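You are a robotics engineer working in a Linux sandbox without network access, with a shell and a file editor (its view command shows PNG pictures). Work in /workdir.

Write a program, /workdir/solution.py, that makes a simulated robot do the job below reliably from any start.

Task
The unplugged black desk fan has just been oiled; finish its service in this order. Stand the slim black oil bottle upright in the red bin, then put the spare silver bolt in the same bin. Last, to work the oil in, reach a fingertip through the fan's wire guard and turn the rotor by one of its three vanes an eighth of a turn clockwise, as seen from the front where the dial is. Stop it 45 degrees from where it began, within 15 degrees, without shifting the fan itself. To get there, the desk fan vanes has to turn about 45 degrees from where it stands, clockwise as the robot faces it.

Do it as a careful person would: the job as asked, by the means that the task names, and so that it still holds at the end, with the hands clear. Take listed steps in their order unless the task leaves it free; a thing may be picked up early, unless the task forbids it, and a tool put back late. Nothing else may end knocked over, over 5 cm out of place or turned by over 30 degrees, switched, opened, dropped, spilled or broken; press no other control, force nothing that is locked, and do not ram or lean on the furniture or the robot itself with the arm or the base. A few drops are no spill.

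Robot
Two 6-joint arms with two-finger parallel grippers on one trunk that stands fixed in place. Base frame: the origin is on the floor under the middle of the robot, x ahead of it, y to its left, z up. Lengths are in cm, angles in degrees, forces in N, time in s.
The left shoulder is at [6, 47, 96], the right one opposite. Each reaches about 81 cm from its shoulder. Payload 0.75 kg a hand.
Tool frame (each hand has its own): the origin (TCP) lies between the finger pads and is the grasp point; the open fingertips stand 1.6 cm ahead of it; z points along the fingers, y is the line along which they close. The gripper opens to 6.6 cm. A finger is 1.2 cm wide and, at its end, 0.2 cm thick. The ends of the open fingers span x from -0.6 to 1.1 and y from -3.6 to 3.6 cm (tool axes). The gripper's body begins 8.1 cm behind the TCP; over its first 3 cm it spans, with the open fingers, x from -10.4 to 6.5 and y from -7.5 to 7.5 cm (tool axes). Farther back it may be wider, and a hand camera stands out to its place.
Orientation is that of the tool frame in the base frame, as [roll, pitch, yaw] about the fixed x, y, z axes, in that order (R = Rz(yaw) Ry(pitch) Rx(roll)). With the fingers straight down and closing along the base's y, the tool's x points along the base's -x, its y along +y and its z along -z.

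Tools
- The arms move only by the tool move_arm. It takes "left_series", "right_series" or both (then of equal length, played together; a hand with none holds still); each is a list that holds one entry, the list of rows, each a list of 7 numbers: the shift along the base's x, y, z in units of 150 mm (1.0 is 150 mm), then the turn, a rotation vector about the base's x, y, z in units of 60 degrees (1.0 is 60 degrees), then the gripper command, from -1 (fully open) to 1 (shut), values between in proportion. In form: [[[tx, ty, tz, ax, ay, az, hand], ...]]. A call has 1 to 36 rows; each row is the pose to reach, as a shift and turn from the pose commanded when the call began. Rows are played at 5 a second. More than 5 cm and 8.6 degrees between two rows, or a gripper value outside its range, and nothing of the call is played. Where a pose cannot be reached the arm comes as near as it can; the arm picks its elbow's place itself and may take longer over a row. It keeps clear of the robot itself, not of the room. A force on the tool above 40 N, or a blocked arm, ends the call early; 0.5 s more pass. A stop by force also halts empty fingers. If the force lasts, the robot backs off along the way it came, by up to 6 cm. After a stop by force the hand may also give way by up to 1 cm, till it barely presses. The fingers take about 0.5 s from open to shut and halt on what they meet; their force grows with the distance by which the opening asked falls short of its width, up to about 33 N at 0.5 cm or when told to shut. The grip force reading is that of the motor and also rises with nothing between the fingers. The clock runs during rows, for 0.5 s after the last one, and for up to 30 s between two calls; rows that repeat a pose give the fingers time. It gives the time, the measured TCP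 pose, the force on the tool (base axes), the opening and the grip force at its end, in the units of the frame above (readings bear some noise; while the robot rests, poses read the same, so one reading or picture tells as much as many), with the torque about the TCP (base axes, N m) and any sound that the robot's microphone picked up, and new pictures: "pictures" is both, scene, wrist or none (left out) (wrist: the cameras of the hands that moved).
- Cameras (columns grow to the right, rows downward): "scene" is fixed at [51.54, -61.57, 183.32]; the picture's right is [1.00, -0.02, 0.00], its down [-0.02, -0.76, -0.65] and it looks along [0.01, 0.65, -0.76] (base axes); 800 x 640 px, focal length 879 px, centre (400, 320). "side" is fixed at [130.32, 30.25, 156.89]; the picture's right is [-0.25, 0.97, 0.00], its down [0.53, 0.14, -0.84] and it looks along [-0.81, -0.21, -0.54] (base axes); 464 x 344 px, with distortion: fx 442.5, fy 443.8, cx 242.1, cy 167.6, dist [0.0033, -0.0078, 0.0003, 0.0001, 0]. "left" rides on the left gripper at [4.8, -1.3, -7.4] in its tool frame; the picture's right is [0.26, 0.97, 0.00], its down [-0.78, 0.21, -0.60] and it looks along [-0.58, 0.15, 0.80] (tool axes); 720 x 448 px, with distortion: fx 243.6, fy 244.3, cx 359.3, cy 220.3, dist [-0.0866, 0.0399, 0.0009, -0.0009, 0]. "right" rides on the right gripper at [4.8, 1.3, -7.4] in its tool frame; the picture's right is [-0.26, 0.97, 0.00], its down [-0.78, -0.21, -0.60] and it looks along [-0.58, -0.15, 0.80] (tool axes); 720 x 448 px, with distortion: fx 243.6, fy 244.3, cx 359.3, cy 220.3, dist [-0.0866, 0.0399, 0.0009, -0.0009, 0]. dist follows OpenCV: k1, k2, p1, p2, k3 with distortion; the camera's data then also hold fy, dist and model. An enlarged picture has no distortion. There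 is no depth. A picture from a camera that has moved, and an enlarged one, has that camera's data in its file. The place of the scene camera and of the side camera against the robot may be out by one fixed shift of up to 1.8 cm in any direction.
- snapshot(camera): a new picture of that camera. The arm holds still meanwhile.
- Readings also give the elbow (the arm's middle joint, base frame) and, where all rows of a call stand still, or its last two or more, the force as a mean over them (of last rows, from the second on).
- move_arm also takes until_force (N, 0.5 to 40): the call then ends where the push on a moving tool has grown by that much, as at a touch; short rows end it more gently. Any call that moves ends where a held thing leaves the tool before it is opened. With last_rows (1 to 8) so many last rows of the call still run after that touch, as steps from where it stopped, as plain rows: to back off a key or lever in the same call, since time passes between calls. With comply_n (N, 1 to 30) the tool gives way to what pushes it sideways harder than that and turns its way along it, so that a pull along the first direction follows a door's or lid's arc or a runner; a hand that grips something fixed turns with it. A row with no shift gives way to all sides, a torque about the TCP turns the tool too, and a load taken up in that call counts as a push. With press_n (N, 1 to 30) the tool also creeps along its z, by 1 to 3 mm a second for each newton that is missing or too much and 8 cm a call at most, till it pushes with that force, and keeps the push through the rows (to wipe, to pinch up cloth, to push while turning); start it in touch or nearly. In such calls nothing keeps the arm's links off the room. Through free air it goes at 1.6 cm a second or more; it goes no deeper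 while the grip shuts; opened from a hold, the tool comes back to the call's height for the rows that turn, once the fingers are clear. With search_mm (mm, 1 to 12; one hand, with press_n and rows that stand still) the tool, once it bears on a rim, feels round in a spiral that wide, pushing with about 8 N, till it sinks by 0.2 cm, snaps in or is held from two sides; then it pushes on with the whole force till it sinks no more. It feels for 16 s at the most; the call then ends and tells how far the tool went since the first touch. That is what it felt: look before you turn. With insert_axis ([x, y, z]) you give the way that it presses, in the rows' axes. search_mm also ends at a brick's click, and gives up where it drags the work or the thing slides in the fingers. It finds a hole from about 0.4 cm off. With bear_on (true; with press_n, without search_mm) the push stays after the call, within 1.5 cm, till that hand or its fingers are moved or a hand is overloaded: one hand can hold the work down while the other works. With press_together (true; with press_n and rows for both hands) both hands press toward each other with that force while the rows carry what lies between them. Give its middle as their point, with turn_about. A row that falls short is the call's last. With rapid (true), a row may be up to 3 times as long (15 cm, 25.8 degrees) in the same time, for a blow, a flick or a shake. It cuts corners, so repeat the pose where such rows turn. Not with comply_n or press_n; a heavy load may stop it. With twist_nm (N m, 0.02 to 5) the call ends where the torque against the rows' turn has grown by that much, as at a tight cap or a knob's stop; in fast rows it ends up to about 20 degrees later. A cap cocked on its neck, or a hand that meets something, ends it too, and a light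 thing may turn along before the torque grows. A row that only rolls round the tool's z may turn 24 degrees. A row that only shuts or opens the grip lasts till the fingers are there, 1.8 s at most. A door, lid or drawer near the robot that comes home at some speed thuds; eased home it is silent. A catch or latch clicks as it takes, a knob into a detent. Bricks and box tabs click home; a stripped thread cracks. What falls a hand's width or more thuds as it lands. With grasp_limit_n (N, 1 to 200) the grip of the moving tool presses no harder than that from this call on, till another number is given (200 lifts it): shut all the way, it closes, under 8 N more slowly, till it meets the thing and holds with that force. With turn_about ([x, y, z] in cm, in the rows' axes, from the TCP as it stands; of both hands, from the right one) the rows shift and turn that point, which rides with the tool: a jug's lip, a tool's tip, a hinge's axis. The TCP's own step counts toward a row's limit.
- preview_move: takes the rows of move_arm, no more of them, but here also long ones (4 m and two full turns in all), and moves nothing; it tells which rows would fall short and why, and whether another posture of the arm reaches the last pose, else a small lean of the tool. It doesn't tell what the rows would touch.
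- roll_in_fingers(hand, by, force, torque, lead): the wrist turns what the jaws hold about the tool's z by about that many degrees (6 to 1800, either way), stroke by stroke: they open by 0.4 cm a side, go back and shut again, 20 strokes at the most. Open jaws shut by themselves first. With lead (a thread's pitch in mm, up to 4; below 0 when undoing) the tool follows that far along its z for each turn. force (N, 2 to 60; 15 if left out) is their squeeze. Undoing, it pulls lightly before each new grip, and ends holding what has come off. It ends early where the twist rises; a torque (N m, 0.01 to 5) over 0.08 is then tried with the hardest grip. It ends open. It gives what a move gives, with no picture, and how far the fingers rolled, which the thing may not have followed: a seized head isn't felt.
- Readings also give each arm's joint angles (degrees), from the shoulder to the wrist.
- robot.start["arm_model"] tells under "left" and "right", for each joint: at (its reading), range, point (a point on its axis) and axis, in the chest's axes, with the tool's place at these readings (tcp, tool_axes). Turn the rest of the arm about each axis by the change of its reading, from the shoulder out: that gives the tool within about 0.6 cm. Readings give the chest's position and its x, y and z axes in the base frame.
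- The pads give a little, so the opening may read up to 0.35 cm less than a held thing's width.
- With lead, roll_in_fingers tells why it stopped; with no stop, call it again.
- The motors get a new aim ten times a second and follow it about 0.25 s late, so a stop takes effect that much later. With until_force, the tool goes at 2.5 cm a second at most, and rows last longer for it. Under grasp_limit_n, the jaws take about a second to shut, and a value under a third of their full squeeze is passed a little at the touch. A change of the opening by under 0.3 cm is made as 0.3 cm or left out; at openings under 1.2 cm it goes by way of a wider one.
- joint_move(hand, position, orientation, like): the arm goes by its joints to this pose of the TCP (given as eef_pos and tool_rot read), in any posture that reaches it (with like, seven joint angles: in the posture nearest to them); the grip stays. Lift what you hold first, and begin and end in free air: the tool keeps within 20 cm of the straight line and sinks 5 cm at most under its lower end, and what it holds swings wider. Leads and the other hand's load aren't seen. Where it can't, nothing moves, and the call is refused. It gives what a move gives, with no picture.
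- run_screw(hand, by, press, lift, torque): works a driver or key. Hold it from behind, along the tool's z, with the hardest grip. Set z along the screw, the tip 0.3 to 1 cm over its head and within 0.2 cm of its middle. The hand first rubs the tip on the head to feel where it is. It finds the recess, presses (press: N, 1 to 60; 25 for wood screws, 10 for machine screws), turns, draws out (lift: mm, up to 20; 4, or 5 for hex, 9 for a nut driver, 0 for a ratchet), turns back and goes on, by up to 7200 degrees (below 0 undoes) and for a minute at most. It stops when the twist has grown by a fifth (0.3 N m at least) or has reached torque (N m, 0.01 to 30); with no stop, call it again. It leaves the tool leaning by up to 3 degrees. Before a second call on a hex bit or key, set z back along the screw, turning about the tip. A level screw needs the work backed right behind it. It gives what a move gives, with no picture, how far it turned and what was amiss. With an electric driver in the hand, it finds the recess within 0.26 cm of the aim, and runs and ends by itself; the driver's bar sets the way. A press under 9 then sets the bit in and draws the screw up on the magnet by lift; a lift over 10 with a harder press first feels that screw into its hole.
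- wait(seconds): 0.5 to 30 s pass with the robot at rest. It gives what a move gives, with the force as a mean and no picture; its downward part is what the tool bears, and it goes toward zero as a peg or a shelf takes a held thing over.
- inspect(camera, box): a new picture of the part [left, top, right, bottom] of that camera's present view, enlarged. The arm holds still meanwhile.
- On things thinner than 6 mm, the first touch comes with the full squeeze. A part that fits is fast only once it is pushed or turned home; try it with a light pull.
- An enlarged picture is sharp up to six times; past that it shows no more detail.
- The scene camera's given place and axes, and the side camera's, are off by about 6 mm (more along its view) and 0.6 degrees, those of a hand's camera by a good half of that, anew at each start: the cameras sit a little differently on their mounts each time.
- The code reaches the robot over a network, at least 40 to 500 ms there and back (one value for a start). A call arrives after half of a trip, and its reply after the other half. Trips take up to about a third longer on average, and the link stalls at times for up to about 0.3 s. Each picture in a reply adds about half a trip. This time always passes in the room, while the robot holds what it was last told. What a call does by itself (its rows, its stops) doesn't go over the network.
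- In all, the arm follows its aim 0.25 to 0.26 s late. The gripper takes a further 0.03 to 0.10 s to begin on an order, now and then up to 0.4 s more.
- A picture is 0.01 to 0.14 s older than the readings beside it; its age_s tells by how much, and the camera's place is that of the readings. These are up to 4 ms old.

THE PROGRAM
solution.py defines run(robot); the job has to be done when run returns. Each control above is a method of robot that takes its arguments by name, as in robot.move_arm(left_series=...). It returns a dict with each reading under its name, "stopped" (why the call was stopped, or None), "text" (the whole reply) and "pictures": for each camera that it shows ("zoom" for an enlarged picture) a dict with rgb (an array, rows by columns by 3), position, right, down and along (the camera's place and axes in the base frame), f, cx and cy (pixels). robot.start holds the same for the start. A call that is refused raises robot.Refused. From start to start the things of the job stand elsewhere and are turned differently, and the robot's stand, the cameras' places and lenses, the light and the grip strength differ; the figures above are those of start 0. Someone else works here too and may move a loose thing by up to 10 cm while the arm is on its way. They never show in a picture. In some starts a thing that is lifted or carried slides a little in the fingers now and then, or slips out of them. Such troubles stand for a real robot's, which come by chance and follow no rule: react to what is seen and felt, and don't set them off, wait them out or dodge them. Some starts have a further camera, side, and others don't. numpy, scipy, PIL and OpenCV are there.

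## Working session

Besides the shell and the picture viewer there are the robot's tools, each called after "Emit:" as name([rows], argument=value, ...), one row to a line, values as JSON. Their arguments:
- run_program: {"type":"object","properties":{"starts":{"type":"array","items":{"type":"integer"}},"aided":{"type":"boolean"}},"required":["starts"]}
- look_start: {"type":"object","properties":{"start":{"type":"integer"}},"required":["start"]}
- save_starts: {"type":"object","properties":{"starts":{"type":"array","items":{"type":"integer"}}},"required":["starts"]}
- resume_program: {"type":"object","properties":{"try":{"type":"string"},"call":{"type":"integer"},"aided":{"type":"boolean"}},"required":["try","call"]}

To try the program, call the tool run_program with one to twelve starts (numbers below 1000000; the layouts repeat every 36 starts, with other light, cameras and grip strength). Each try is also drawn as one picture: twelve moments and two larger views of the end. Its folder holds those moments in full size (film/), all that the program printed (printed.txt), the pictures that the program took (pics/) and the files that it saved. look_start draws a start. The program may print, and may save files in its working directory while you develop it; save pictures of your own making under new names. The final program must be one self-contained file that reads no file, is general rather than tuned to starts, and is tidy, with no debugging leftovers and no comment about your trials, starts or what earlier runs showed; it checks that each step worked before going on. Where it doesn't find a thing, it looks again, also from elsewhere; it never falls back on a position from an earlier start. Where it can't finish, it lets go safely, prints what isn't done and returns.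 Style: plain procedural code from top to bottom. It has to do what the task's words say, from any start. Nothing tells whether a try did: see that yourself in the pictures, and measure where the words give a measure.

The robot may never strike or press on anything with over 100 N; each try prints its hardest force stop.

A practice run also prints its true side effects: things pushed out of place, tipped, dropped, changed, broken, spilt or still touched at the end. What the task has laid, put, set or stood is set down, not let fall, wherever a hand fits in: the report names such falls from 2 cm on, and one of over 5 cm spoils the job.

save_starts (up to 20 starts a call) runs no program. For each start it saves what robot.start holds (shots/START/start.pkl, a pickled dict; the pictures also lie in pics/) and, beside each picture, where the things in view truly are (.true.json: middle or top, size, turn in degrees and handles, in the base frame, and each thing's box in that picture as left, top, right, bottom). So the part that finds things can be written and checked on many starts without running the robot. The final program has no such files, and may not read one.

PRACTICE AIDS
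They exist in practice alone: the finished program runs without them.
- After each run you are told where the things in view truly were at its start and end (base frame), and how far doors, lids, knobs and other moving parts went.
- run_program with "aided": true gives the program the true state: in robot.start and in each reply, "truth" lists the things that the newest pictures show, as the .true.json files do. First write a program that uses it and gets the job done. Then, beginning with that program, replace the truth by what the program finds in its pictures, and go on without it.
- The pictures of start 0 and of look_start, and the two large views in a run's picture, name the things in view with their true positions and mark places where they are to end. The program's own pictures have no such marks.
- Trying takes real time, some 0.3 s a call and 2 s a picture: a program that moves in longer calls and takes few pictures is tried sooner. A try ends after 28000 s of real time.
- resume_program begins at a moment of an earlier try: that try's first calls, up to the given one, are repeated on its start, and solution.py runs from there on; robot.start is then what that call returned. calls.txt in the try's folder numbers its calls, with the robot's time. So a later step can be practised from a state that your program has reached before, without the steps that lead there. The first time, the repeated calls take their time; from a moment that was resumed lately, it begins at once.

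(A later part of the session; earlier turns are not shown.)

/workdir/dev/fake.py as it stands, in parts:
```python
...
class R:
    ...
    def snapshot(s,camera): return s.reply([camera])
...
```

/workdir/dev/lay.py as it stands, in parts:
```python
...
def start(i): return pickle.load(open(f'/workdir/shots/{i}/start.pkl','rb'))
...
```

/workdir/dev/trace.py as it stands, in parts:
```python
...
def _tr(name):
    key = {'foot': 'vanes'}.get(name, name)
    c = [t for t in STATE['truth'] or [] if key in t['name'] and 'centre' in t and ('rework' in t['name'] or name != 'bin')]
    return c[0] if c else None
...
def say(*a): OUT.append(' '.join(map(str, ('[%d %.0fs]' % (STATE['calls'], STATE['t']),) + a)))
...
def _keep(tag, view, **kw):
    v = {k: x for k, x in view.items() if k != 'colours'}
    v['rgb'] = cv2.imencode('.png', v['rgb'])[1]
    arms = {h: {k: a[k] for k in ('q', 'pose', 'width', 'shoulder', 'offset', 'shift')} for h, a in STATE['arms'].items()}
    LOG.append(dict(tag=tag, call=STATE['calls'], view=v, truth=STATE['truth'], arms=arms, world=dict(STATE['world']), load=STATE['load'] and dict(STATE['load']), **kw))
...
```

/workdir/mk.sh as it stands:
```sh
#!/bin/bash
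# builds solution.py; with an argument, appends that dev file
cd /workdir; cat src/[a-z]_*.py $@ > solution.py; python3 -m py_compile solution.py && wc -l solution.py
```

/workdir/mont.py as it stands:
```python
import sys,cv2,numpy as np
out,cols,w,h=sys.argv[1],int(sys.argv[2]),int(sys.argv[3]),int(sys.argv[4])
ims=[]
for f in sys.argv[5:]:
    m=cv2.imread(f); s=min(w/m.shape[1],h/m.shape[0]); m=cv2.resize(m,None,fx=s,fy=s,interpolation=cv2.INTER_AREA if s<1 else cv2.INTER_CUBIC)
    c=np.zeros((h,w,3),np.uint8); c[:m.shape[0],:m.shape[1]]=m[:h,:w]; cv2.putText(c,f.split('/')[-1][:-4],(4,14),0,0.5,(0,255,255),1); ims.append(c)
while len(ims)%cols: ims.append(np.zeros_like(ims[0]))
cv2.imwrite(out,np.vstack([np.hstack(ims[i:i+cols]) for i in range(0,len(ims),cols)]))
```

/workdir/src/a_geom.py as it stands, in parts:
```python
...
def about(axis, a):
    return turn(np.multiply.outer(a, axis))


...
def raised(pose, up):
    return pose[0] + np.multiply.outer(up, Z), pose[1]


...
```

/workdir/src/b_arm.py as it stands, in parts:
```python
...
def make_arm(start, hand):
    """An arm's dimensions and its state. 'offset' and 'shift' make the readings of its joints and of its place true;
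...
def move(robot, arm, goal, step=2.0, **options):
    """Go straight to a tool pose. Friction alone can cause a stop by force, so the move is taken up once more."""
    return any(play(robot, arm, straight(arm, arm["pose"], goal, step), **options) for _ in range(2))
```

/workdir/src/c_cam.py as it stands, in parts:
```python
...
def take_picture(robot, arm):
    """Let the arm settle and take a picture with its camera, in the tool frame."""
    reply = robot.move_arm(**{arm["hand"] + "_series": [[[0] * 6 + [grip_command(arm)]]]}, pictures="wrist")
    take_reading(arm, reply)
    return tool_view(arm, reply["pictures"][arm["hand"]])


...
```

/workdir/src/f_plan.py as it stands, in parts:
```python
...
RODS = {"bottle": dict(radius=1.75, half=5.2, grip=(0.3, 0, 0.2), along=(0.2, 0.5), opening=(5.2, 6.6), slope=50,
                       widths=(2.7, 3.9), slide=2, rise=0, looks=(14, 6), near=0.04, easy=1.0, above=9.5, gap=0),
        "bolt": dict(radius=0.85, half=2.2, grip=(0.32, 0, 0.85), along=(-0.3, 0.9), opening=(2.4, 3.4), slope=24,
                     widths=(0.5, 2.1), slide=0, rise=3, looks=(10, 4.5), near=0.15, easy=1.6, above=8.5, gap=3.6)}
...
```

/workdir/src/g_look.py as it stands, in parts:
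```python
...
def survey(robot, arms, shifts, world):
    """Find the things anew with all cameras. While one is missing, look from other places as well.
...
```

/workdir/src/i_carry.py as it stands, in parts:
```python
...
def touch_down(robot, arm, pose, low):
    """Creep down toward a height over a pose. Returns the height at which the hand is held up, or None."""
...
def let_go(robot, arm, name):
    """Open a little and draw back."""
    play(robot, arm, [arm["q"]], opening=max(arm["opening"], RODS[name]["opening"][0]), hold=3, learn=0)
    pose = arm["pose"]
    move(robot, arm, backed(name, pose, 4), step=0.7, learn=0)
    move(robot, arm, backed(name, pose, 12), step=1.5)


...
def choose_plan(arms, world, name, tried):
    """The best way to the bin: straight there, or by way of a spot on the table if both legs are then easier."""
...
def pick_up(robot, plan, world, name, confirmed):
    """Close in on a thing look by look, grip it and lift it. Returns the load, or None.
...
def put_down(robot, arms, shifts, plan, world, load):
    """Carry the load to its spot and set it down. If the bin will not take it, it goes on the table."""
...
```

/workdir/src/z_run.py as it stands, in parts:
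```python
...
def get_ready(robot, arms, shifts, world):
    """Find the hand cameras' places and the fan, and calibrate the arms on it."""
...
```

Emit:
run_program(starts=[30,31,32,33,34,35,777,1013,4321,909], aided=false)

```text
start 30: the program ran to its end; ended at 704 s after 268 calls; force stops 0; side effects: none; picture: runs/033_start30/film.png
truly, at the start (base frame, cm): sealed contact oil bottle middle [50.7, -14.6, 91.5], turned -130.0 degrees; rework bin top [64.7, 19.2, 85.3], turned 43.0 degrees; bolt middle [51.9, -8.2, 85.9], turned 177.0 degrees; rework bin middle [64.7, 19.2, 88.0], turned 43.0 degrees; desk fan vanes middle [69.3, -15.0, 111.5], turned to -0.0 degrees (shut 0.0, open 180.0)
truly, at the end (base frame, cm): sealed contact oil bottle middle [68.8, 16.1, 91.8], turned -72.0 degrees; rework bin top [64.5, 19.0, 85.3], turned 43.0 degrees; bolt middle [64.9, 21.2, 86.2], turned 137.0 degrees; rework bin middle [64.5, 19.0, 88.0], turned 43.0 degrees; desk fan vanes middle [69.4, -15.1, 111.5], turned to 42.0 degrees (shut 0.0, open 180.0); desk fan speed dial middle [66.5, -15.1, 89.7], turned to 0.0 degrees (shut 0.0, open 120.0); desk fan middle [73.5, -15.0, 104.9], turned -90.0 degrees
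truly, parts that move: desk fan vanes turns from 0 (shut) to 180 (open) degrees: -0 at the start, -0 to 42 on the way, 42 at the end; desk fan speed dial turns from 0 (shut) to 120 (open) degrees: 0 at the start, 0 to 0 on the way, 0 at the end; insulation tester power switch turns from -7 (shut) to 7 (open) degrees: -7 at the start, -7 to -7 on the way, -7 at the end; programming jig flash key slides from 0 (shut) to 3 (open) mm: -0 at the start, -0 to -0 on the way, -0 at the end; programming jig power switch turns from -7 (shut) to 7 (open) degrees: -7 at the start, -7 to -7 on the way, -7 at the end; programming jig test key slides from 0 (shut) to 3 (open) mm: -0 at the start, -0 to -0 on the way, -0 at the end; programming jig clamp turns from 0 (shut) to 80 (open) degrees: -0 at the start, -0 to -0 on the way, -0 at the end; insulation tester hood turns from 0 (shut) to 80 (open) degrees: -0 at the start, -0 to -0 on the way, -0 at the end
Done: bottle and bolt are in the bin, and the rotor has turned by 42 degrees.

start 31: the program ran to its end; ended at 443 s after 185 calls; force stops 0; side effects: none; picture: runs/033_start31/film.png
truly, at the start (base frame, cm): sealed contact oil bottle middle [50.8, 2.7, 91.5], turned 20.0 degrees; rework bin top [63.7, 12.2, 85.3], turned -159.0 degrees; bolt middle [57.4, -3.4, 85.9], turned 145.0 degrees; rework bin middle [63.7, 12.2, 88.0], turned -159.0 degrees; desk fan vanes middle [69.3, -15.0, 111.5], turned to -0.0 degrees (shut 0.0, open 180.0)
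truly, at the end (base frame, cm): sealed contact oil bottle middle [63.5, 7.2, 91.8], turned 6.0 degrees; rework bin top [63.7, 12.2, 85.3], turned -159.0 degrees; bolt middle [65.4, 12.8, 86.2], turned 116.0 degrees; rework bin middle [63.7, 12.2, 88.0], turned -159.0 degrees; desk fan vanes middle [69.4, -15.1, 111.5], turned to 44.5 degrees (shut 0.0, open 180.0); desk fan speed dial middle [66.5, -15.1, 89.7], turned to 0.0 degrees (shut 0.0, open 120.0); desk fan middle [73.5, -15.0, 104.9], turned -89.0 degrees
truly, parts that move: desk fan vanes turns from 0 (shut) to 180 (open) degrees: -0 at the start, -0 to 44.5 on the way, 44.5 at the end; desk fan speed dial turns from 0 (shut) to 120 (open) degrees: 0 at the start, 0 to 0 on the way, 0 at the end; insulation tester power switch turns from -7 (shut) to 7 (open) degrees: -7 at the start, -7 to -7 on the way, -7 at the end; programming jig power switch turns from -7 (shut) to 7 (open) degrees: -7 at the start, -7 to -7 on the way, -7 at the end; programming jig flash key slides from 0 (shut) to 3 (open) mm: -0 at the start, -0 to -0 on the way, -0 at the end; programming jig test key slides from 0 (shut) to 3 (open) mm: -0 at the start, -0 to -0 on the way, -0 at the end; programming jig clamp turns from 0 (shut) to 80 (open) degrees: -0 at the start, -0 to -0 on the way, -0 at the end; insulation tester hood turns from 0 (shut) to 80 (open) degrees: -0 at the start, -0 to -0 on the way, -0 at the end
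Done: bottle and bolt are in the bin, and the rotor has turned by 44 degrees.

start 32: the program ran to its end; ended at 602 s after 179 calls; force stops 0; side effects: none; picture: runs/033_start32/film.png
truly, at the start (base frame, cm): sealed contact oil bottle middle [57.9, -22.8, 91.5], turned -1.0 degrees; bolt middle [51.5, -23.3, 85.9], turned 120.0 degrees; rework bin middle [56.6, 3.8, 88.0], turned 115.0 degrees; desk fan vanes middle [69.3, -25.0, 111.5], turned to -0.0 degrees (shut 0.0, open 180.0)
truly, at the end (base frame, cm): sealed contact oil bottle middle [54.2, 2.3, 91.8], turned 51.0 degrees; rework bin top [56.6, 3.8, 85.3], turned 115.0 degrees; bolt middle [49.9, 3.9, 88.1], turned -134.0 degrees; rework bin middle [56.6, 3.8, 88.0], turned 115.0 degrees; desk fan vanes middle [69.4, -25.0, 111.5], turned to 42.1 degrees (shut 0.0, open 180.0); desk fan speed dial middle [66.5, -25.0, 89.7], turned to 0.0 degrees (shut 0.0, open 120.0); desk fan middle [73.5, -25.0, 104.9], turned -90.0 degrees
truly, parts that move: desk fan vanes turns from 0 (shut) to 180 (open) degrees: -0 at the start, -0 to 42.1 on the way, 42.1 at the end; desk fan speed dial turns from 0 (shut) to 120 (open) degrees: 0 at the start, 0 to 0 on the way, 0 at the end; programming jig power switch turns from -7 (shut) to 7 (open) degrees: -7 at the start, -7 to -7 on the way, -7 at the end; programming jig flash key slides from 0 (shut) to 3 (open) mm: -0 at the start, -0 to -0 on the way, -0 at the end; programming jig test key slides from 0 (shut) to 3 (open) mm: -0 at the start, -0 to -0 on the way, -0 at the end; programming jig clamp turns from 0 (shut) to 80 (open) degrees: -0 at the start, -0 to -0 on the way, -0 at the end; insulation tester power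 switch turns from -7 (shut) to 7 (open) degrees: -7 at the start, -7 to -7 on the way, -7 at the end; insulation tester hood turns from 0 (shut) to 80 (open) degrees: -0 at the start, -0 to -0 on the way, -0 at the end
Done: bottle and bolt are in the bin, and the rotor has turned by 42 degrees.

start 33: the program ran to its end; ended at 689 s after 293 calls; force stops 0; side effects: none; picture: runs/033_start33/film.png
truly, at the start (base frame, cm): sealed contact oil bottle middle [56.5, -4.0, 91.5], turned 153.0 degrees; rework bin top [60.2, 14.4, 85.3], turned 168.0 degrees; bolt middle [52.4, -19.7, 85.9], turned 63.0 degrees; rework bin middle [60.2, 14.4, 88.0], turned 168.0 degrees; desk fan vanes middle [69.3, -15.0, 111.5], turned to -0.0 degrees (shut 0.0, open 180.0)
truly, at the end (base frame, cm): sealed contact oil bottle middle [62.4, 8.1, 91.8], turned 167.0 degrees; rework bin top [60.3, 14.3, 85.3], turned 168.0 degrees; bolt middle [62.1, 14.4, 86.2], turned 160.0 degrees; rework bin middle [60.3, 14.3, 88.0], turned 168.0 degrees; desk fan vanes middle [69.3, -15.0, 111.5], turned to 43.5 degrees (shut 0.0, open 180.0); desk fan speed dial middle [66.5, -15.0, 89.7], turned to 0.0 degrees (shut 0.0, open 120.0); desk fan middle [73.5, -15.0, 104.9], turned -90.0 degrees
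truly, parts that move: desk fan vanes turns from 0 (shut) to 180 (open) degrees: -0 at the start, -0 to 43.5 on the way, 43.5 at the end; desk fan speed dial turns from 0 (shut) to 120 (open) degrees: 0 at the start, 0 to 0 on the way, 0 at the end; insulation tester power switch turns from -7 (shut) to 7 (open) degrees: -7 at the start, -7 to -7 on the way, -7 at the end; programming jig power switch turns from -7 (shut) to 7 (open) degrees: -7 at the start, -7 to -7 on the way, -7 at the end; programming jig flash key slides from 0 (shut) to 3 (open) mm: -0 at the start, -0 to -0 on the way, -0 at the end; programming jig test key slides from 0 (shut) to 3 (open) mm: -0 at the start, -0 to -0 on the way, -0 at the end; programming jig clamp turns from 0 (shut) to 80 (open) degrees: -0 at the start, -0 to -0 on the way, -0 at the end; insulation tester hood turns from 0 (shut) to 80 (open) degrees: -0 at the start, -0 to -0 on the way, -0 at the end
Done: bottle and bolt are in the bin, and the rotor has turned by 42 degrees.

start 34: the program ran to its end; ended at 799 s after 316 calls; force stops 0; side effects: none; picture: runs/033_start34/film.png
truly, at the start (base frame, cm): sealed contact oil bottle middle [66.9, -6.7, 91.5], turned -52.0 degrees; bolt middle [52.0, -22.3, 85.9], turned -10.0 degrees; rework bin middle [63.3, 12.8, 88.0], turned -94.0 degrees; desk fan vanes middle [69.3, -25.0, 111.5], turned to -0.0 degrees (shut 0.0, open 180.0)
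truly, at the end (base frame, cm): sealed contact oil bottle middle [68.7, 11.4, 91.8], turned -41.0 degrees; rework bin top [63.5, 12.7, 85.3], turned -94.0 degrees; bolt middle [62.4, 8.0, 85.9], turned -10.0 degrees; rework bin middle [63.5, 12.7, 88.0], turned -94.0 degrees; desk fan vanes middle [69.4, -25.0, 111.5], turned to 41.3 degrees (shut 0.0, open 180.0); desk fan speed dial middle [66.5, -25.1, 89.7], turned to 0.0 degrees (shut 0.0, open 120.0); desk fan middle [73.5, -25.0, 104.9], turned -90.0 degrees
truly, parts that move: desk fan vanes turns from 0 (shut) to 180 (open) degrees: -0 at the start, -0 to 41.3 on the way, 41.3 at the end; desk fan speed dial turns from 0 (shut) to 120 (open) degrees: 0 at the start, 0 to 0 on the way, 0 at the end; programming jig power switch turns from -7 (shut) to 7 (open) degrees: -7 at the start, -7 to -7 on the way, -7 at the end; programming jig flash key slides from 0 (shut) to 3 (open) mm: -0 at the start, -0 to -0 on the way, -0 at the end; programming jig test key slides from 0 (shut) to 3 (open) mm: -0 at the start, -0 to -0 on the way, -0 at the end; insulation tester power switch turns from -7 (shut) to 7 (open) degrees: -7 at the start, -7 to -7 on the way, -7 at the end; insulation tester voltage dial turns from -70 (shut) to 70 (open) degrees: -70 at the start, -70 to -70 on the way, -70 at the end; programming jig clamp turns from 0 (shut) to 80 (open) degrees: -0 at the start, -0 to -0 on the way, -0 at the end
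Done: bottle and bolt are in the bin, and the rotor has turned by 40 degrees.

start 35: the program ran to its end; ended at 334 s after 56 calls; force stops 0; side effects: sealed contact oil bottle tipped; sealed contact oil bottle on the floor; sealed contact oil bottle was dropped, not set down; picture: runs/033_start35/film.png
truly, at the start (base frame, cm): sealed contact oil bottle middle [52.0, -4.7, 91.5], turned 174.0 degrees; rework bin top [63.6, 17.7, 85.3], turned -74.0 degrees; bolt middle [58.2, -25.4, 85.9], turned -121.0 degrees; rework bin middle [63.6, 17.7, 88.0], turned -74.0 degrees; desk fan vanes middle [69.3, -15.0, 111.5], turned to -0.0 degrees (shut 0.0, open 180.0)
truly, at the end (base frame, cm): sealed contact oil bottle middle [31.3, -13.7, 1.8], turned -130.0 degrees; rework bin top [63.6, 17.7, 85.3], turned -74.0 degrees; bolt middle [58.2, -25.4, 85.9], turned -121.0 degrees; rework bin middle [63.6, 17.7, 88.0], turned -74.0 degrees; desk fan vanes middle [69.3, -15.0, 111.5], turned to -0.0 degrees (shut 0.0, open 180.0); desk fan speed dial middle [66.5, -15.0, 89.7], turned to 0.0 degrees (shut 0.0, open 120.0); desk fan middle [73.5, -15.0, 104.9], turned -90.0 degrees
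truly, parts that move: desk fan vanes turns from 0 (shut) to 180 (open) degrees: -0 at the start, -0 to -0 on the way, -0 at the end; desk fan speed dial turns from 0 (shut) to 120 (open) degrees: 0 at the start, 0 to 0 on the way, 0 at the end; insulation tester power switch turns from -7 (shut) to 7 (open) degrees: -7 at the start, -7 to -7 on the way, -7 at the end; programming jig power switch turns from -7 (shut) to 7 (open) degrees: -7 at the start, -7 to -7 on the way, -7 at the end; programming jig flash key slides from 0 (shut) to 3 (open) mm: -0 at the start, -0 to -0 on the way, -0 at the end; programming jig test key slides from 0 (shut) to 3 (open) mm: -0 at the start, -0 to -0 on the way, -0 at the end
Not done: the bottle into the bin, the bolt into the bin, the rotor's turn; no camera shows the bottle.

start 777: the program ran to its end; ended at 732 s after 265 calls; force stops 0; side effects: none; picture: runs/033_start777/film.png
truly, at the start (base frame, cm): sealed contact oil bottle middle [56.7, -4.7, 91.5], turned 99.0 degrees; rework bin top [67.2, 7.1, 85.3], turned 93.0 degrees; bolt middle [57.2, -22.4, 85.9], turned -15.0 degrees; rework bin middle [67.2, 7.1, 88.0], turned 93.0 degrees; desk fan vanes middle [69.3, -20.0, 111.5], turned to -0.0 degrees (shut 0.0, open 180.0)
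truly, at the end (base frame, cm): sealed contact oil bottle middle [70.2, 10.3, 91.8], turned 134.0 degrees; rework bin top [67.3, 7.1, 85.3], turned 94.0 degrees; bolt middle [63.6, 5.2, 86.1], turned -27.0 degrees; rework bin middle [67.3, 7.1, 88.0], turned 94.0 degrees; desk fan vanes middle [69.4, -20.1, 111.5], turned to 42.5 degrees (shut 0.0, open 180.0); desk fan speed dial middle [66.6, -20.2, 89.7], turned to 0.0 degrees (shut 0.0, open 120.0); desk fan middle [73.6, -20.1, 104.9], turned -89.0 degrees
truly, parts that move: desk fan vanes turns from 0 (shut) to 180 (open) degrees: -0 at the start, -0 to 42.5 on the way, 42.5 at the end; desk fan speed dial turns from 0 (shut) to 120 (open) degrees: 0 at the start, 0 to 0 on the way, 0 at the end; insulation tester power switch turns from -7 (shut) to 7 (open) degrees: -7 at the start, -7 to -7 on the way, -7 at the end; programming jig power switch turns from -7 (shut) to 7 (open) degrees: -7 at the start, -7 to -7 on the way, -7 at the end; programming jig flash key slides from 0 (shut) to 3 (open) mm: -0 at the start, -0 to -0 on the way, -0 at the end; programming jig test key slides from 0 (shut) to 3 (open) mm: -0 at the start, -0 to -0 on the way, -0 at the end; programming jig clamp turns from 0 (shut) to 80 (open) degrees: -0 at the start, -0 to -0 on the way, -0 at the end; insulation tester hood turns from 0 (shut) to 80 (open) degrees: -0 at the start, -0 to -0 on the way, -0 at the end
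Done: bottle and bolt are in the bin, and the rotor has turned by 42 degrees.

start 1013: the program ran to its end; ended at 658 s after 244 calls; force stops 0; side effects: none; picture: runs/033_start1013/film.png
truly, at the start (base frame, cm): sealed contact oil bottle middle [56.6, -8.9, 91.5], turned -124.0 degrees; rework bin top [57.9, 5.6, 85.3], turned 71.0 degrees; bolt middle [50.4, -24.4, 85.9], turned 161.0 degrees; rework bin middle [57.9, 5.6, 88.0], turned 71.0 degrees; desk fan vanes middle [69.3, -25.0, 111.5], turned to -0.0 degrees (shut 0.0, open 180.0)
truly, at the end (base frame, cm): sealed contact oil bottle middle [62.0, 1.9, 91.8], turned -103.0 degrees; rework bin top [57.9, 5.6, 85.3], turned 71.0 degrees; bolt middle [55.7, 2.7, 86.2], turned 146.0 degrees; rework bin middle [57.9, 5.6, 88.0], turned 71.0 degrees; desk fan vanes middle [69.4, -25.0, 111.5], turned to 45.1 degrees (shut 0.0, open 180.0); desk fan speed dial middle [66.5, -25.0, 89.7], turned to 0.0 degrees (shut 0.0, open 120.0); desk fan middle [73.5, -25.0, 104.9], turned -90.0 degrees
truly, parts that move: desk fan vanes turns from 0 (shut) to 180 (open) degrees: -0 at the start, -0 to 45.1 on the way, 45.1 at the end; desk fan speed dial turns from 0 (shut) to 120 (open) degrees: 0 at the start, 0 to 0 on the way, 0 at the end; programming jig power switch turns from -7 (shut) to 7 (open) degrees: -7 at the start, -7 to -7 on the way, -7 at the end; programming jig flash key slides from 0 (shut) to 3 (open) mm: -0 at the start, -0 to -0 on the way, -0 at the end; programming jig test key slides from 0 (shut) to 3 (open) mm: -0 at the start, -0 to -0 on the way, -0 at the end; insulation tester power switch turns from -7 (shut) to 7 (open) degrees: -7 at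 the start, -7 to -7 on the way, -7 at the end; programming jig clamp turns from 0 (shut) to 80 (open) degrees: -0 at the start, -0 to -0 on the way, -0 at the end; insulation tester hood turns from 0 (shut) to 80 (open) degrees: -0 at the start, -0 to -0 on the way, -0 at the end
Done: bottle and bolt are in the bin, and the rotor has turned by 46 degrees.

start 4321: the program ran to its end; ended at 602 s after 234 calls; force stops 0; side effects: none; picture: runs/033_start4321/film.png
truly, at the start (base frame, cm): sealed contact oil bottle middle [50.1, -9.5, 91.5], turned 113.0 degrees; rework bin top [55.3, 12.7, 85.3], turned 121.0 degrees; bolt middle [52.4, -19.7, 85.9], turned 49.0 degrees; rework bin middle [55.3, 12.7, 88.0], turned 121.0 degrees; desk fan vanes middle [69.3, -20.0, 111.5], turned to -0.0 degrees (shut 0.0, open 180.0)
truly, at the end (base frame, cm): sealed contact oil bottle middle [61.2, 12.9, 91.8], turned 146.0 degrees; rework bin top [55.3, 12.7, 85.3], turned 121.0 degrees; bolt middle [55.0, 8.6, 86.0], turned 16.0 degrees; rework bin middle [55.3, 12.7, 88.0], turned 121.0 degrees; desk fan vanes middle [69.4, -20.1, 111.5], turned to 42.5 degrees (shut 0.0, open 180.0); desk fan speed dial middle [66.6, -20.1, 89.7], turned to 0.0 degrees (shut 0.0, open 120.0); desk fan middle [73.6, -20.0, 104.9], turned -89.0 degrees
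truly, parts that move: desk fan vanes turns from 0 (shut) to 180 (open) degrees: -0 at the start, -0 to 42.5 on the way, 42.5 at the end; desk fan speed dial turns from 0 (shut) to 120 (open) degrees: 0 at the start, 0 to 0 on the way, 0 at the end; programming jig power switch turns from -7 (shut) to 7 (open) degrees: -7 at the start, -7 to -7 on the way, -7 at the end; programming jig flash key slides from 0 (shut) to 3 (open) mm: -0 at the start, -0 to -0 on the way, -0 at the end; programming jig test key slides from 0 (shut) to 3 (open) mm: -0 at the start, -0 to -0 on the way, -0 at the end; insulation tester power switch turns from -7 (shut) to 7 (open) degrees: -7 at the start, -7 to -7 on the way, -7 at the end; programming jig clamp turns from 0 (shut) to 80 (open) degrees: -0 at the start, -0 to -0 on the way, -0 at the end; insulation tester hood turns from 0 (shut) to 80 (open) degrees: -0 at the start, -0 to -0 on the way, -0 at the end
Done: bottle and bolt are in the bin, and the rotor has turned by 42 degrees.

start 909: the program ran to its end; ended at 616 s after 264 calls; force stops 0; side effects: none; picture: runs/033_start909/film.png
truly, at the start (base frame, cm): sealed contact oil bottle middle [51.5, -17.2, 91.5], turned 123.0 degrees; rework bin top [55.9, 16.0, 85.3], turned -34.0 degrees; bolt middle [58.3, -15.7, 85.9], turned 97.0 degrees; rework bin middle [55.9, 16.0, 88.0], turned -34.0 degrees; desk fan vanes middle [69.3, -20.0, 111.5], turned to -0.0 degrees (shut 0.0, open 180.0)
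truly, at the end (base frame, cm): sealed contact oil bottle middle [56.6, 21.4, 91.8], turned -158.0 degrees; rework bin top [55.9, 16.0, 85.3], turned -34.0 degrees; bolt middle [56.2, 11.7, 86.2], turned -166.0 degrees; rework bin middle [55.9, 16.0, 88.0], turned -34.0 degrees; desk fan vanes middle [69.3, -20.0, 111.5], turned to 43.0 degrees (shut 0.0, open 180.0); desk fan speed dial middle [66.5, -20.0, 89.7], turned to 0.0 degrees (shut 0.0, open 120.0); desk fan middle [73.5, -20.0, 104.9], turned -90.0 degrees
truly, parts that move: desk fan vanes turns from 0 (shut) to 180 (open) degrees: -0 at the start, -0 to 43 on the way, 43 at the end; desk fan speed dial turns from 0 (shut) to 120 (open) degrees: 0 at the start, 0 to 0 on the way, 0 at the end; programming jig power switch turns from -7 (shut) to 7 (open) degrees: -7 at the start, -7 to -7 on the way, -7 at the end; programming jig flash key slides from 0 (shut) to 3 (open) mm: -0 at the start, -0 to -0 on the way, -0 at the end; programming jig test key slides from 0 (shut) to 3 (open) mm: -0 at the start, -0 to -0 on the way, -0 at the end; programming jig clamp turns from 0 (shut) to 80 (open) degrees: -0 at the start, -0 to -0 on the way, -0 at the end; insulation tester power switch turns from -7 (shut) to 7 (open) degrees: -7 at the start, -7 to -7 on the way, -7 at the end; insulation tester hood turns from 0 (shut) to 80 (open) degrees: -0 at the start, -0 to -0 on the way, -0 at the end
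Done: bottle and bolt are in the bin, and the rotor has turned by 42 degrees.
```

```bash
cd /workdir; cmp solution.py runs/033_start35/solution.py && echo same; tail -32 runs/033_start35/calls.txt | cut -c1-200; ls runs/033_start35/pics/*.png | sed 's/.*\///' | tr '\n' ' '; ls runs/033_start35/film
```

```text
same
25 130.3 s move_arm
26 143.9 s move_arm
27 145.1 s move_arm
28 145.5 s snapshot
29 146.2 s snapshot
30 181.8 s move_arm
31 182.9 s move_arm
32 185.5 s move_arm
33 186.5 s move_arm
34 188.8 s move_arm
35 190.6 s move_arm
36 192.4 s move_arm
37 194.8 s move_arm
38 196.8 s move_arm
39 198.9 s move_arm
40 200.9 s move_arm
41 209.2 s move_arm
42 211.7 s move_arm
43 212.7 s move_arm
44 213.8 s move_arm
45 214.2 s snapshot
46 214.7 s snapshot
47 236.3 s move_arm
48 244.1 s move_arm
49 245.1 s move_arm
50 246.3 s move_arm
51 279.7 s move_arm
52 288.2 s move_arm
53 289.2 s move_arm
54 290.3 s move_arm
55 326.4 s move_arm
56 334.0 s move_arm
000_left.png 000_right.png 000_scene.png 000_side.png 003_left.png 006_left.png 010_left.png 013_left.png 016_left.png 021_right.png 024_right.png 027_right.png 031_right.png 034_right.png 038_left.png 040_right.png 041_scene.png 042_side.png 045_left.png 047_left.png 059_left.png 060_right.png 061_scene.png 062_side.png 066_left.png 067_right.png 071_left.png 072_right.png 00_0s.png
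01_26s.png
02_50s.png
03_68s.png
04_84s.png
05_104s.png
06_127s.png
07_146s.png
08_192s.png
09_214s.png
10_280s.png
11_334s.png
```

View /workdir/runs/033_start35/film.png

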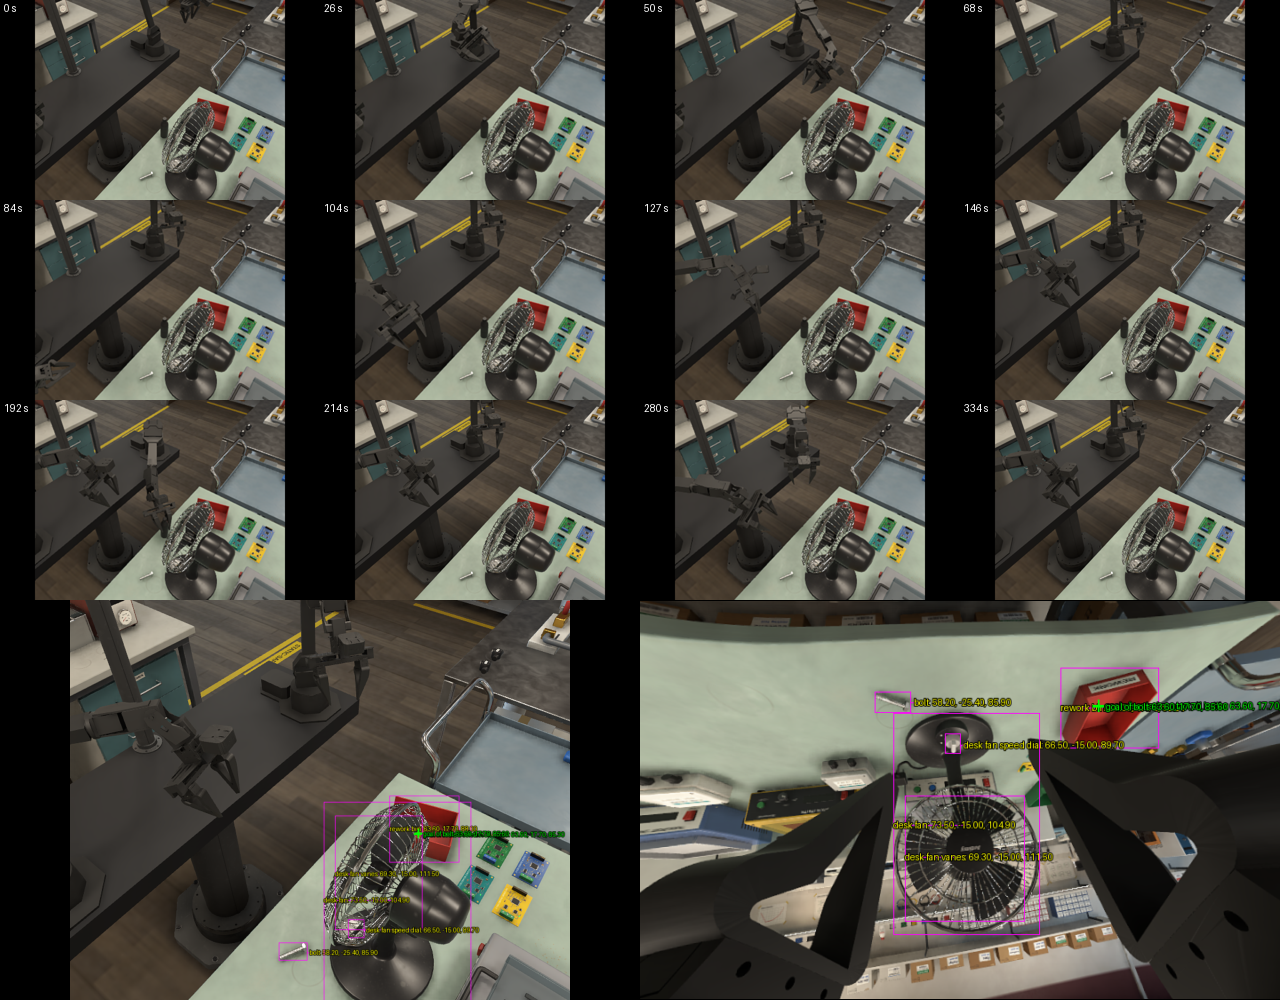

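```bash
cd /workdir; cp solution.py old/solution_033.py; python3 - <<'E'
import cv2
m=cv2.imread('runs/033_start35/film/08_192s.png'); print(m.shape)
h,w=m.shape[:2]; cv2.imwrite('/tmp/f8.png',m[int(h*.35):int(h*.85),int(w*.28):int(w*.78)])
E
python3 mont.py /tmp/m.png 3 560 400 runs/033_start35/pics/045_left.png runs/033_start35/pics/047_left.png /tmp/f8.png
cat > solution.py <<'E'
def run(robot):
    print(robot.start["text"][:900])
    r = robot.snapshot(camera="left")
    r = robot.snapshot(camera="scene")
    print([t for t in r.get("truth", []) if "bottle" in t["name"]])
E
```

```text
(400, 640, 3)
```

View /tmp/m.png

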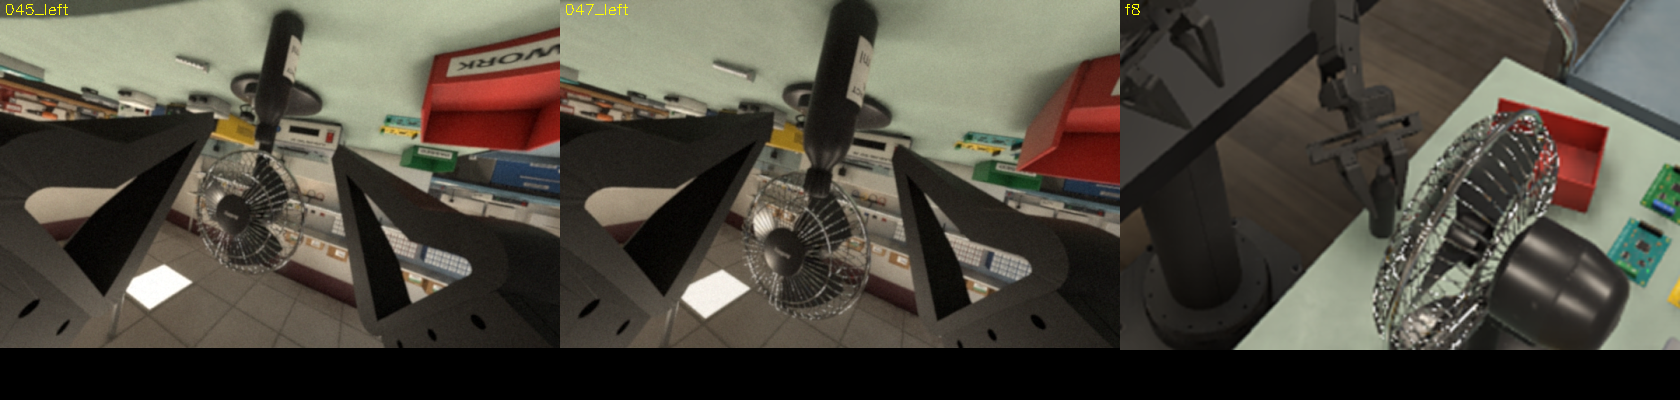

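Emit:
resume_program(try="033_start35", call=37, aided=true)

```text
start 35: the program ran to its end; ended at 196 s after 2 calls; force stops 0; side effects: sealed contact oil bottle is still touched; picture: runs/034_start35/film.png
truly, at the start (base frame, cm): sealed contact oil bottle middle [52.0, -4.7, 91.5], turned 174.0 degrees; rework bin top [63.6, 17.7, 85.3], turned -74.0 degrees; bolt middle [58.2, -25.4, 85.9], turned -121.0 degrees; rework bin middle [63.6, 17.7, 88.0], turned -74.0 degrees; desk fan vanes middle [69.3, -15.0, 111.5], turned to -0.0 degrees (shut 0.0, open 180.0)
truly, at the end (base frame, cm): sealed contact oil bottle middle [51.6, -4.7, 91.7], turned 175.0 degrees; rework bin top [63.6, 17.7, 85.3], turned -74.0 degrees; bolt middle [58.2, -25.4, 85.9], turned -121.0 degrees; rework bin middle [63.6, 17.7, 88.0], turned -74.0 degrees; desk fan vanes middle [69.3, -15.0, 111.5], turned to -0.0 degrees (shut 0.0, open 180.0); desk fan speed dial middle [66.5, -15.0, 89.7], turned to 0.0 degrees (shut 0.0, open 120.0); desk fan middle [73.5, -15.0, 104.9], turned -90.0 degrees; flashed board middle [81.0, 13.0, 85.6], turned -90.0 degrees; desk fan cord middle [81.1, -24.7, 86.1]; programming jig power switch middle [88.6, -4.0, 89.8], turned to -7.0 degrees (shut -7.0, open 7.0); programming jig flash key middle [88.8, -20.5, 89.6], slid to -0.0 (shut 0.0, open 0.3); desk fan plug middle [83.8, -29.0, 87.1], turned -89.0 degrees; programming jig test key middle [88.8, -25.0, 89.6], slid to -0.0 (shut 0.0, open 0.3); logger board middle [81.0, 25.0, 85.6], turned -90.0 degrees; returned board middle [90.0, 13.0, 85.6], turned -90.0 degrees
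truly, parts that move: desk fan vanes turns from 0 (shut) to 180 (open) degrees: -0 at the start, -0 to -0 on the way, -0 at the end; desk fan speed dial turns from 0 (shut) to 120 (open) degrees: 0 at the start, 0 to 0 on the way, 0 at the end; insulation tester power switch turns from -7 (shut) to 7 (open) degrees: -7 at the start, -7 to -7 on the way, -7 at the end; programming jig power switch turns from -7 (shut) to 7 (open) degrees: -7 at the start, -7 to -7 on the way, -7 at the end; programming jig test key slides from 0 (shut) to 3 (open) mm: -0 at the start, -0 to -0 on the way, -0 at the end; programming jig flash key slides from 0 (shut) to 3 (open) mm: -0 at the start, -0 to -0 on the way, -0 at the end
time_s: 194.8
left_eef_pos: [52.86, -5.33, 94.95]
left_tool_rot: [176.2, 56.4, 145.3]
left_wrist_force: [-0.7, 1.0, -7.9]
left_ft_torque: [-0.19, -0.16, -0.21]
left_width: 2.48
left_grasp_force: 33.1
left_joint angles: [53.6, 45.2, 0.0, 58.2, -42.7, 29.3, 49.7]
left_elbow: [21.11, 26.51, 112.91]
right_eef_pos: [38.28, -19.47, 114.41]
right_tool_rot: [179.4, 36.7, -166.4]
right_wrist_force: [1.9, 1.5, 0.0]
right_ft_torque: [0.0, -0.03, 0.05]
right_width: 6.6
right_grasp_force: 0.1
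right_joint angles: [49.8, -6.8, 0.0, 89.3, -21.8, 67.7, 38.9]
right_elbow: [7.5, -45.2, 126.5]
left joints allow a turn about the tool's z of: [220.0, -120.0]
chest position: [-0.0, 0.01, 96.0]
chest axes: [[1.0, 0.0, 0.0], [0.0, 1.0, 0.0], [0.0, 0.0, 1.0]]
[{'name': 'sealed contact oil bottle', 'centre': [51.6, -4.7, 91.7], 'size': [3.5, 3.5, 13.0], 'yaw': 175.0, 'tilt': 16, 'foot_top_z': [84.8, 98.6]}]
```

Emit:
resume_program(try="033_start35", call=36, aided=true)

```text
start 35: the program ran to its end; ended at 193 s after 2 calls; force stops 0; side effects: sealed contact oil bottle is still touched; picture: runs/035_start35/film.png
truly, at the start (base frame, cm): sealed contact oil bottle middle [52.0, -4.7, 91.5], turned 174.0 degrees; rework bin top [63.6, 17.7, 85.3], turned -74.0 degrees; bolt middle [58.2, -25.4, 85.9], turned -121.0 degrees; rework bin middle [63.6, 17.7, 88.0], turned -74.0 degrees; desk fan vanes middle [69.3, -15.0, 111.5], turned to -0.0 degrees (shut 0.0, open 180.0)
truly, at the end (base frame, cm): sealed contact oil bottle middle [52.1, -4.7, 91.5], turned 174.0 degrees; rework bin top [63.6, 17.7, 85.3], turned -74.0 degrees; bolt middle [58.2, -25.4, 85.9], turned -121.0 degrees; rework bin middle [63.6, 17.7, 88.0], turned -74.0 degrees; desk fan vanes middle [69.3, -15.0, 111.5], turned to -0.0 degrees (shut 0.0, open 180.0); desk fan speed dial middle [66.5, -15.0, 89.7], turned to 0.0 degrees (shut 0.0, open 120.0); desk fan middle [73.5, -15.0, 104.9], turned -90.0 degrees; flashed board middle [81.0, 13.0, 85.6], turned -90.0 degrees; desk fan cord middle [81.1, -24.7, 86.1]; programming jig power switch middle [88.6, -4.0, 89.8], turned to -7.0 degrees (shut -7.0, open 7.0); programming jig flash key middle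 [88.8, -20.5, 89.6], slid to -0.0 (shut 0.0, open 0.3); desk fan plug middle [83.8, -29.0, 87.1], turned -89.0 degrees; programming jig test key middle [88.8, -25.0, 89.6], slid to -0.0 (shut 0.0, open 0.3); logger board middle [81.0, 25.0, 85.6], turned -90.0 degrees; returned board middle [90.0, 13.0, 85.6], turned -90.0 degrees
truly, parts that move: desk fan vanes turns from 0 (shut) to 180 (open) degrees: -0 at the start, -0 to -0 on the way, -0 at the end; desk fan speed dial turns from 0 (shut) to 120 (open) degrees: 0 at the start, 0 to 0 on the way, 0 at the end; insulation tester power switch turns from -7 (shut) to 7 (open) degrees: -7 at the start, -7 to -7 on the way, -7 at the end; programming jig power switch turns from -7 (shut) to 7 (open) degrees: -7 at the start, -7 to -7 on the way, -7 at the end; programming jig test key slides from 0 (shut) to 3 (open) mm: -0 at the start, -0 to -0 on the way, -0 at the end; programming jig flash key slides from 0 (shut) to 3 (open) mm: -0 at the start, -0 to -0 on the way, -0 at the end
time_s: 192.4
left_eef_pos: [52.97, -5.15, 92.13]
left_tool_rot: [176.2, 57.1, 145.7]
left_wrist_force: [-10.5, 15.8, 3.2]
left_mean force: [-10.48, 15.92, 2.83]
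left_ft_torque: [-0.27, 0.07, -0.15]
left_width: 3.05
left_grasp_force: 33.1
left_joint angles: [53.5, 46.8, 0.0, 61.0, -50.3, 26.1, 58.2]
left_elbow: [21.41, 26.1, 112.22]
right_eef_pos: [38.27, -19.47, 114.37]
right_tool_rot: [179.4, 36.7, -166.4]
right_wrist_force: [2.0, 1.2, 1.2]
right_mean force: [1.45, 1.8, 0.23]
right_ft_torque: [-0.02, -0.04, 0.01]
right_width: 6.6
right_grasp_force: 0.1
right_joint angles: [49.8, -6.8, 0.0, 89.3, -21.8, 67.7, 38.9]
right_elbow: [7.49, -45.2, 126.49]
left joints allow a turn about the tool's z of: [230.0, -110.0]
chest position: [-0.0, 0.01, 96.0]
chest axes: [[1.0, 0.0, 0.0], [0.0, 1.0, 0.0], [0.0, 0.0, 1.0]]
[{'name': 'sealed contact oil bottle', 'centre': [52.1, -4.7, 91.5], 'size': [3.5, 3.5, 13.0], 'yaw': 174.0, 'tilt': 0, 'foot_top_z': [85.0, 98.0]}]
```

```bash
cd /workdir; ls runs/034_start35/pics runs/035_start35/pics 2>/dev/null | head -30; grep -h -E "PICK bottle|watch .*w [0-3]\.|PUT bottle|STOP" runs/02[4-9]_start*/trace.txt runs/03[12]_start*/trace.txt | grep -v -E "w 0\.8|w 5\." | awk '{print $0}' | grep -v -E "w 3\.[123]" | cut -c1-150; echo; grep -h -E "PICK bottle" runs/02[4-9]_start*/trace.txt runs/03[12]_start*/trace.txt | wc -l
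```

```text
runs/034_start35/pics:
054_left.json
054_left.png
055_scene.json
055_scene.png

runs/035_start35/pics:
053_left.json
053_left.png
054_scene.json
054_scene.png
[177 488s] PUT bottle None w 1.21
[37 165s] PICK bottle (array([1.9, 0. , 0.8]), 'ax -160') w 2.93
[41 172s]  watch [ 64.3  10.5 100. ] d[ 1.   0.3 -0.1] tilt 0 w 2.93
[126 327s] STOP stopped in row 5 (right hand): the held thing left the tool; the commanded pose is now the measured one time_s: 326.6 left_eef_pos: [3
[37 164s] PICK bottle (array([ 1.6, -0. ,  0.6]), 'ax -161') w 2.92
[41 172s]  watch [ 61.9   2.2 100. ] d[ 1.2  1.2 -0. ] tilt 0 w 2.92
[165 425s] STOP stopped in row 6 (left hand): the held thing left the tool; the commanded pose is now the measured one time_s: 424.6 left_eef_pos: [52
[132 397s] STOP stopped in row 6 (right hand): the held thing left the tool; the commanded pose is now the measured one time_s: 397.2 left_eef_pos: [3
[178 416s] STOP stopped in row 6 (right hand): the held thing left the tool; the commanded pose is now the measured one time_s: 416.5 left_eef_pos: [3
[158 382s] STOP stopped in row 1 (left hand): the force on the tool passed its limit at 40 N (the readings are from after the stop); the commanded pos
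[74 270s] PICK bottle (array([0.8, 0. , 0.5]), 'ax -156') w 3.01
[80 280s]  watch [ 70.3  10.2 101.4] d[ 0.6 -0.7  0.1] tilt 1 w 2.93
[135 391s] STOP stopped in row 8 (right hand): the held thing left the tool; the commanded pose is now the measured one time_s: 391.4 left_eef_pos: [3
[239 685s] STOP stopped in row 1 (left hand): the held thing left the tool; the commanded pose is now the measured one time_s: 684.9 left_eef_pos: [54
[328 1049s] STOP None time_s: 1049.3 left_eef_pos: [53.72, 6.33, 90.27] left_tool_rot: [175.1, -26.6, -32.8] left_wrist_force: [6.5, -4.5, 5.4] left_f
[329 1050s] STOP None time_s: 1050.3 left_eef_pos: [53.67, 6.26, 90.12] left_tool_rot: [175.7, -26.8, -33.5] left_wrist_force: [13.1, -10.0, 3.4] left
[117 409s] STOP stopped in row 8 (right hand): the held thing left the tool; the commanded pose is now the measured one time_s: 408.8 left_eef_pos: [3
[39 187s] PICK bottle right   (array([ 0.5, -0. ,  0.5]), 'ax -156') w 3.06
[45 202s]  watch [ 61.5   1.4 101. ] d[-0.1  0.7 -0.1] tilt 0 w 3.06

57
```

```bash
cd /workdir; python3 - <<'E'
import cv2
for r,n in (('035','054'),('034','055')):
    m=cv2.imread('runs/%s_start35/pics/%s_scene.png'%(r,n)); h,w=m.shape[:2]; print(m.shape)
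    cv2.imwrite('/tmp/s%s.png'%r,m[int(h*.45):int(h*.78),int(w*.34):int(w*.62)])
E
python3 mont.py /tmp/m.png 2 640 400 runs/035_start35/pics/053_left.png runs/034_start35/pics/054_left.png /tmp/s035.png /tmp/s034.png
```

```text
(640, 800, 3)
(640, 800, 3)
```

View /tmp/m.png

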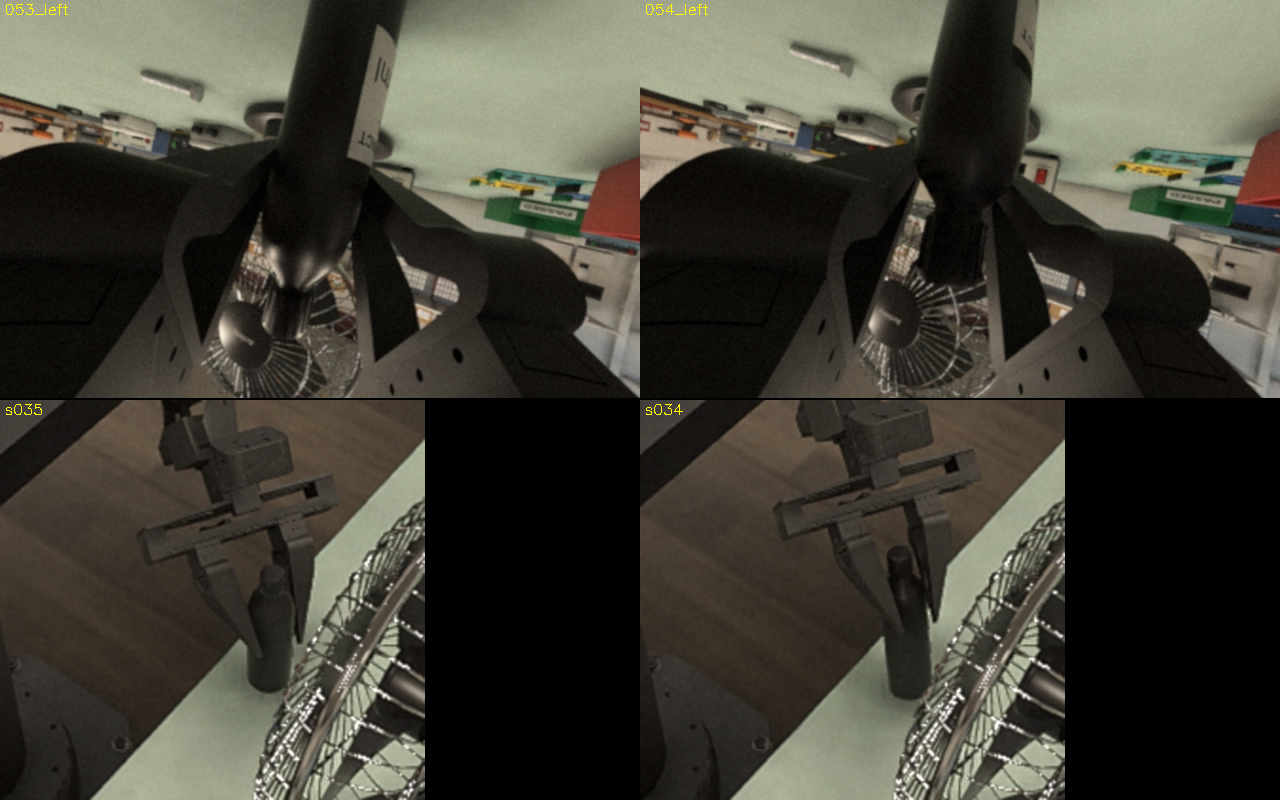

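```bash
cd /workdir
grep -h -E "PICK bottle" runs/02[4-9]_start*/trace.txt runs/03[12]_start*/trace.txt | grep -o "ax -\?[0-9]*" | awk '{print int($2/10)*10}' | sort -n | uniq -c | tr '\n' ';'
cat > dev/x30.py <<'E'


def laden(robot, arm, load, tag):
    _keep(tag, take_picture(robot, arm), hand=arm['hand'], hold=load['hold'], w=arm['width'])
    say('LADEN', tag, load['hold'], arm['width'], _tr('bottle'))

def _run(robot):
    arms = {hand: make_arm(robot.start, hand) for hand in ("left", "right")}
    shifts = {camera: np.zeros(3) for camera in ("scene", "side") if camera in robot.start["pictures"]}
    world = {}
    get_ready(robot, arms, shifts, world)
    survey(robot, arms, shifts, world)
    RODS['bottle']['widths'] = (0.6, 3.9)
    rng = np.random.default_rng(int(abs(world['bottle'][0][1]) * 1000))
    for along in (rng.choice([3.0, 3.6, 5.6]), None):
        plan = choose_plan(arms, world, 'bottle', [])
        arm = plan['arm']
        if along: plan['grip'] = np.r_[along, plan['grip'][1:]]
        load = pick_up(robot, plan, world, 'bottle', False)
        if load is None:
            survey(robot, arms, shifts, world); continue
        laden(robot, arm, load, 'lifted')
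        pose = arm['pose']
        if along:
            for t in (-18, 12):
                move(robot, arm, (pose[0] + 2 * Z, pose[1] @ about(Y, t)), step=1); laden(robot, arm, load, 'tilted')
            move(robot, arm, pose, step=1)
            touch_down(robot, arm, raised(pose, -3), -3); let_go(robot, arm, 'bottle')
            survey(robot, arms, shifts, world)
        else:
            _w = globals()['still_held']
            def sh(robot, arm, load):
                laden(robot, arm, load, 'over'); return arm['width'] > 0.5
            globals()['still_held'] = sh
            _lg = globals()['let_go']
            def lg(robot, arm, name):
                laden(robot, arm, load, 'down'); _lg(robot, arm, name)
            globals()['let_go'] = lg
            put_down(robot, arms, shifts, plan, world, load)
E
./mk.sh dev/trace.py dev/x30.py
```

```text
      6 -160;      9 -150;     17 -140;     18 -130;      1 -50;      2 -40;      3 -30;      1 -20;1467 solution.py
```

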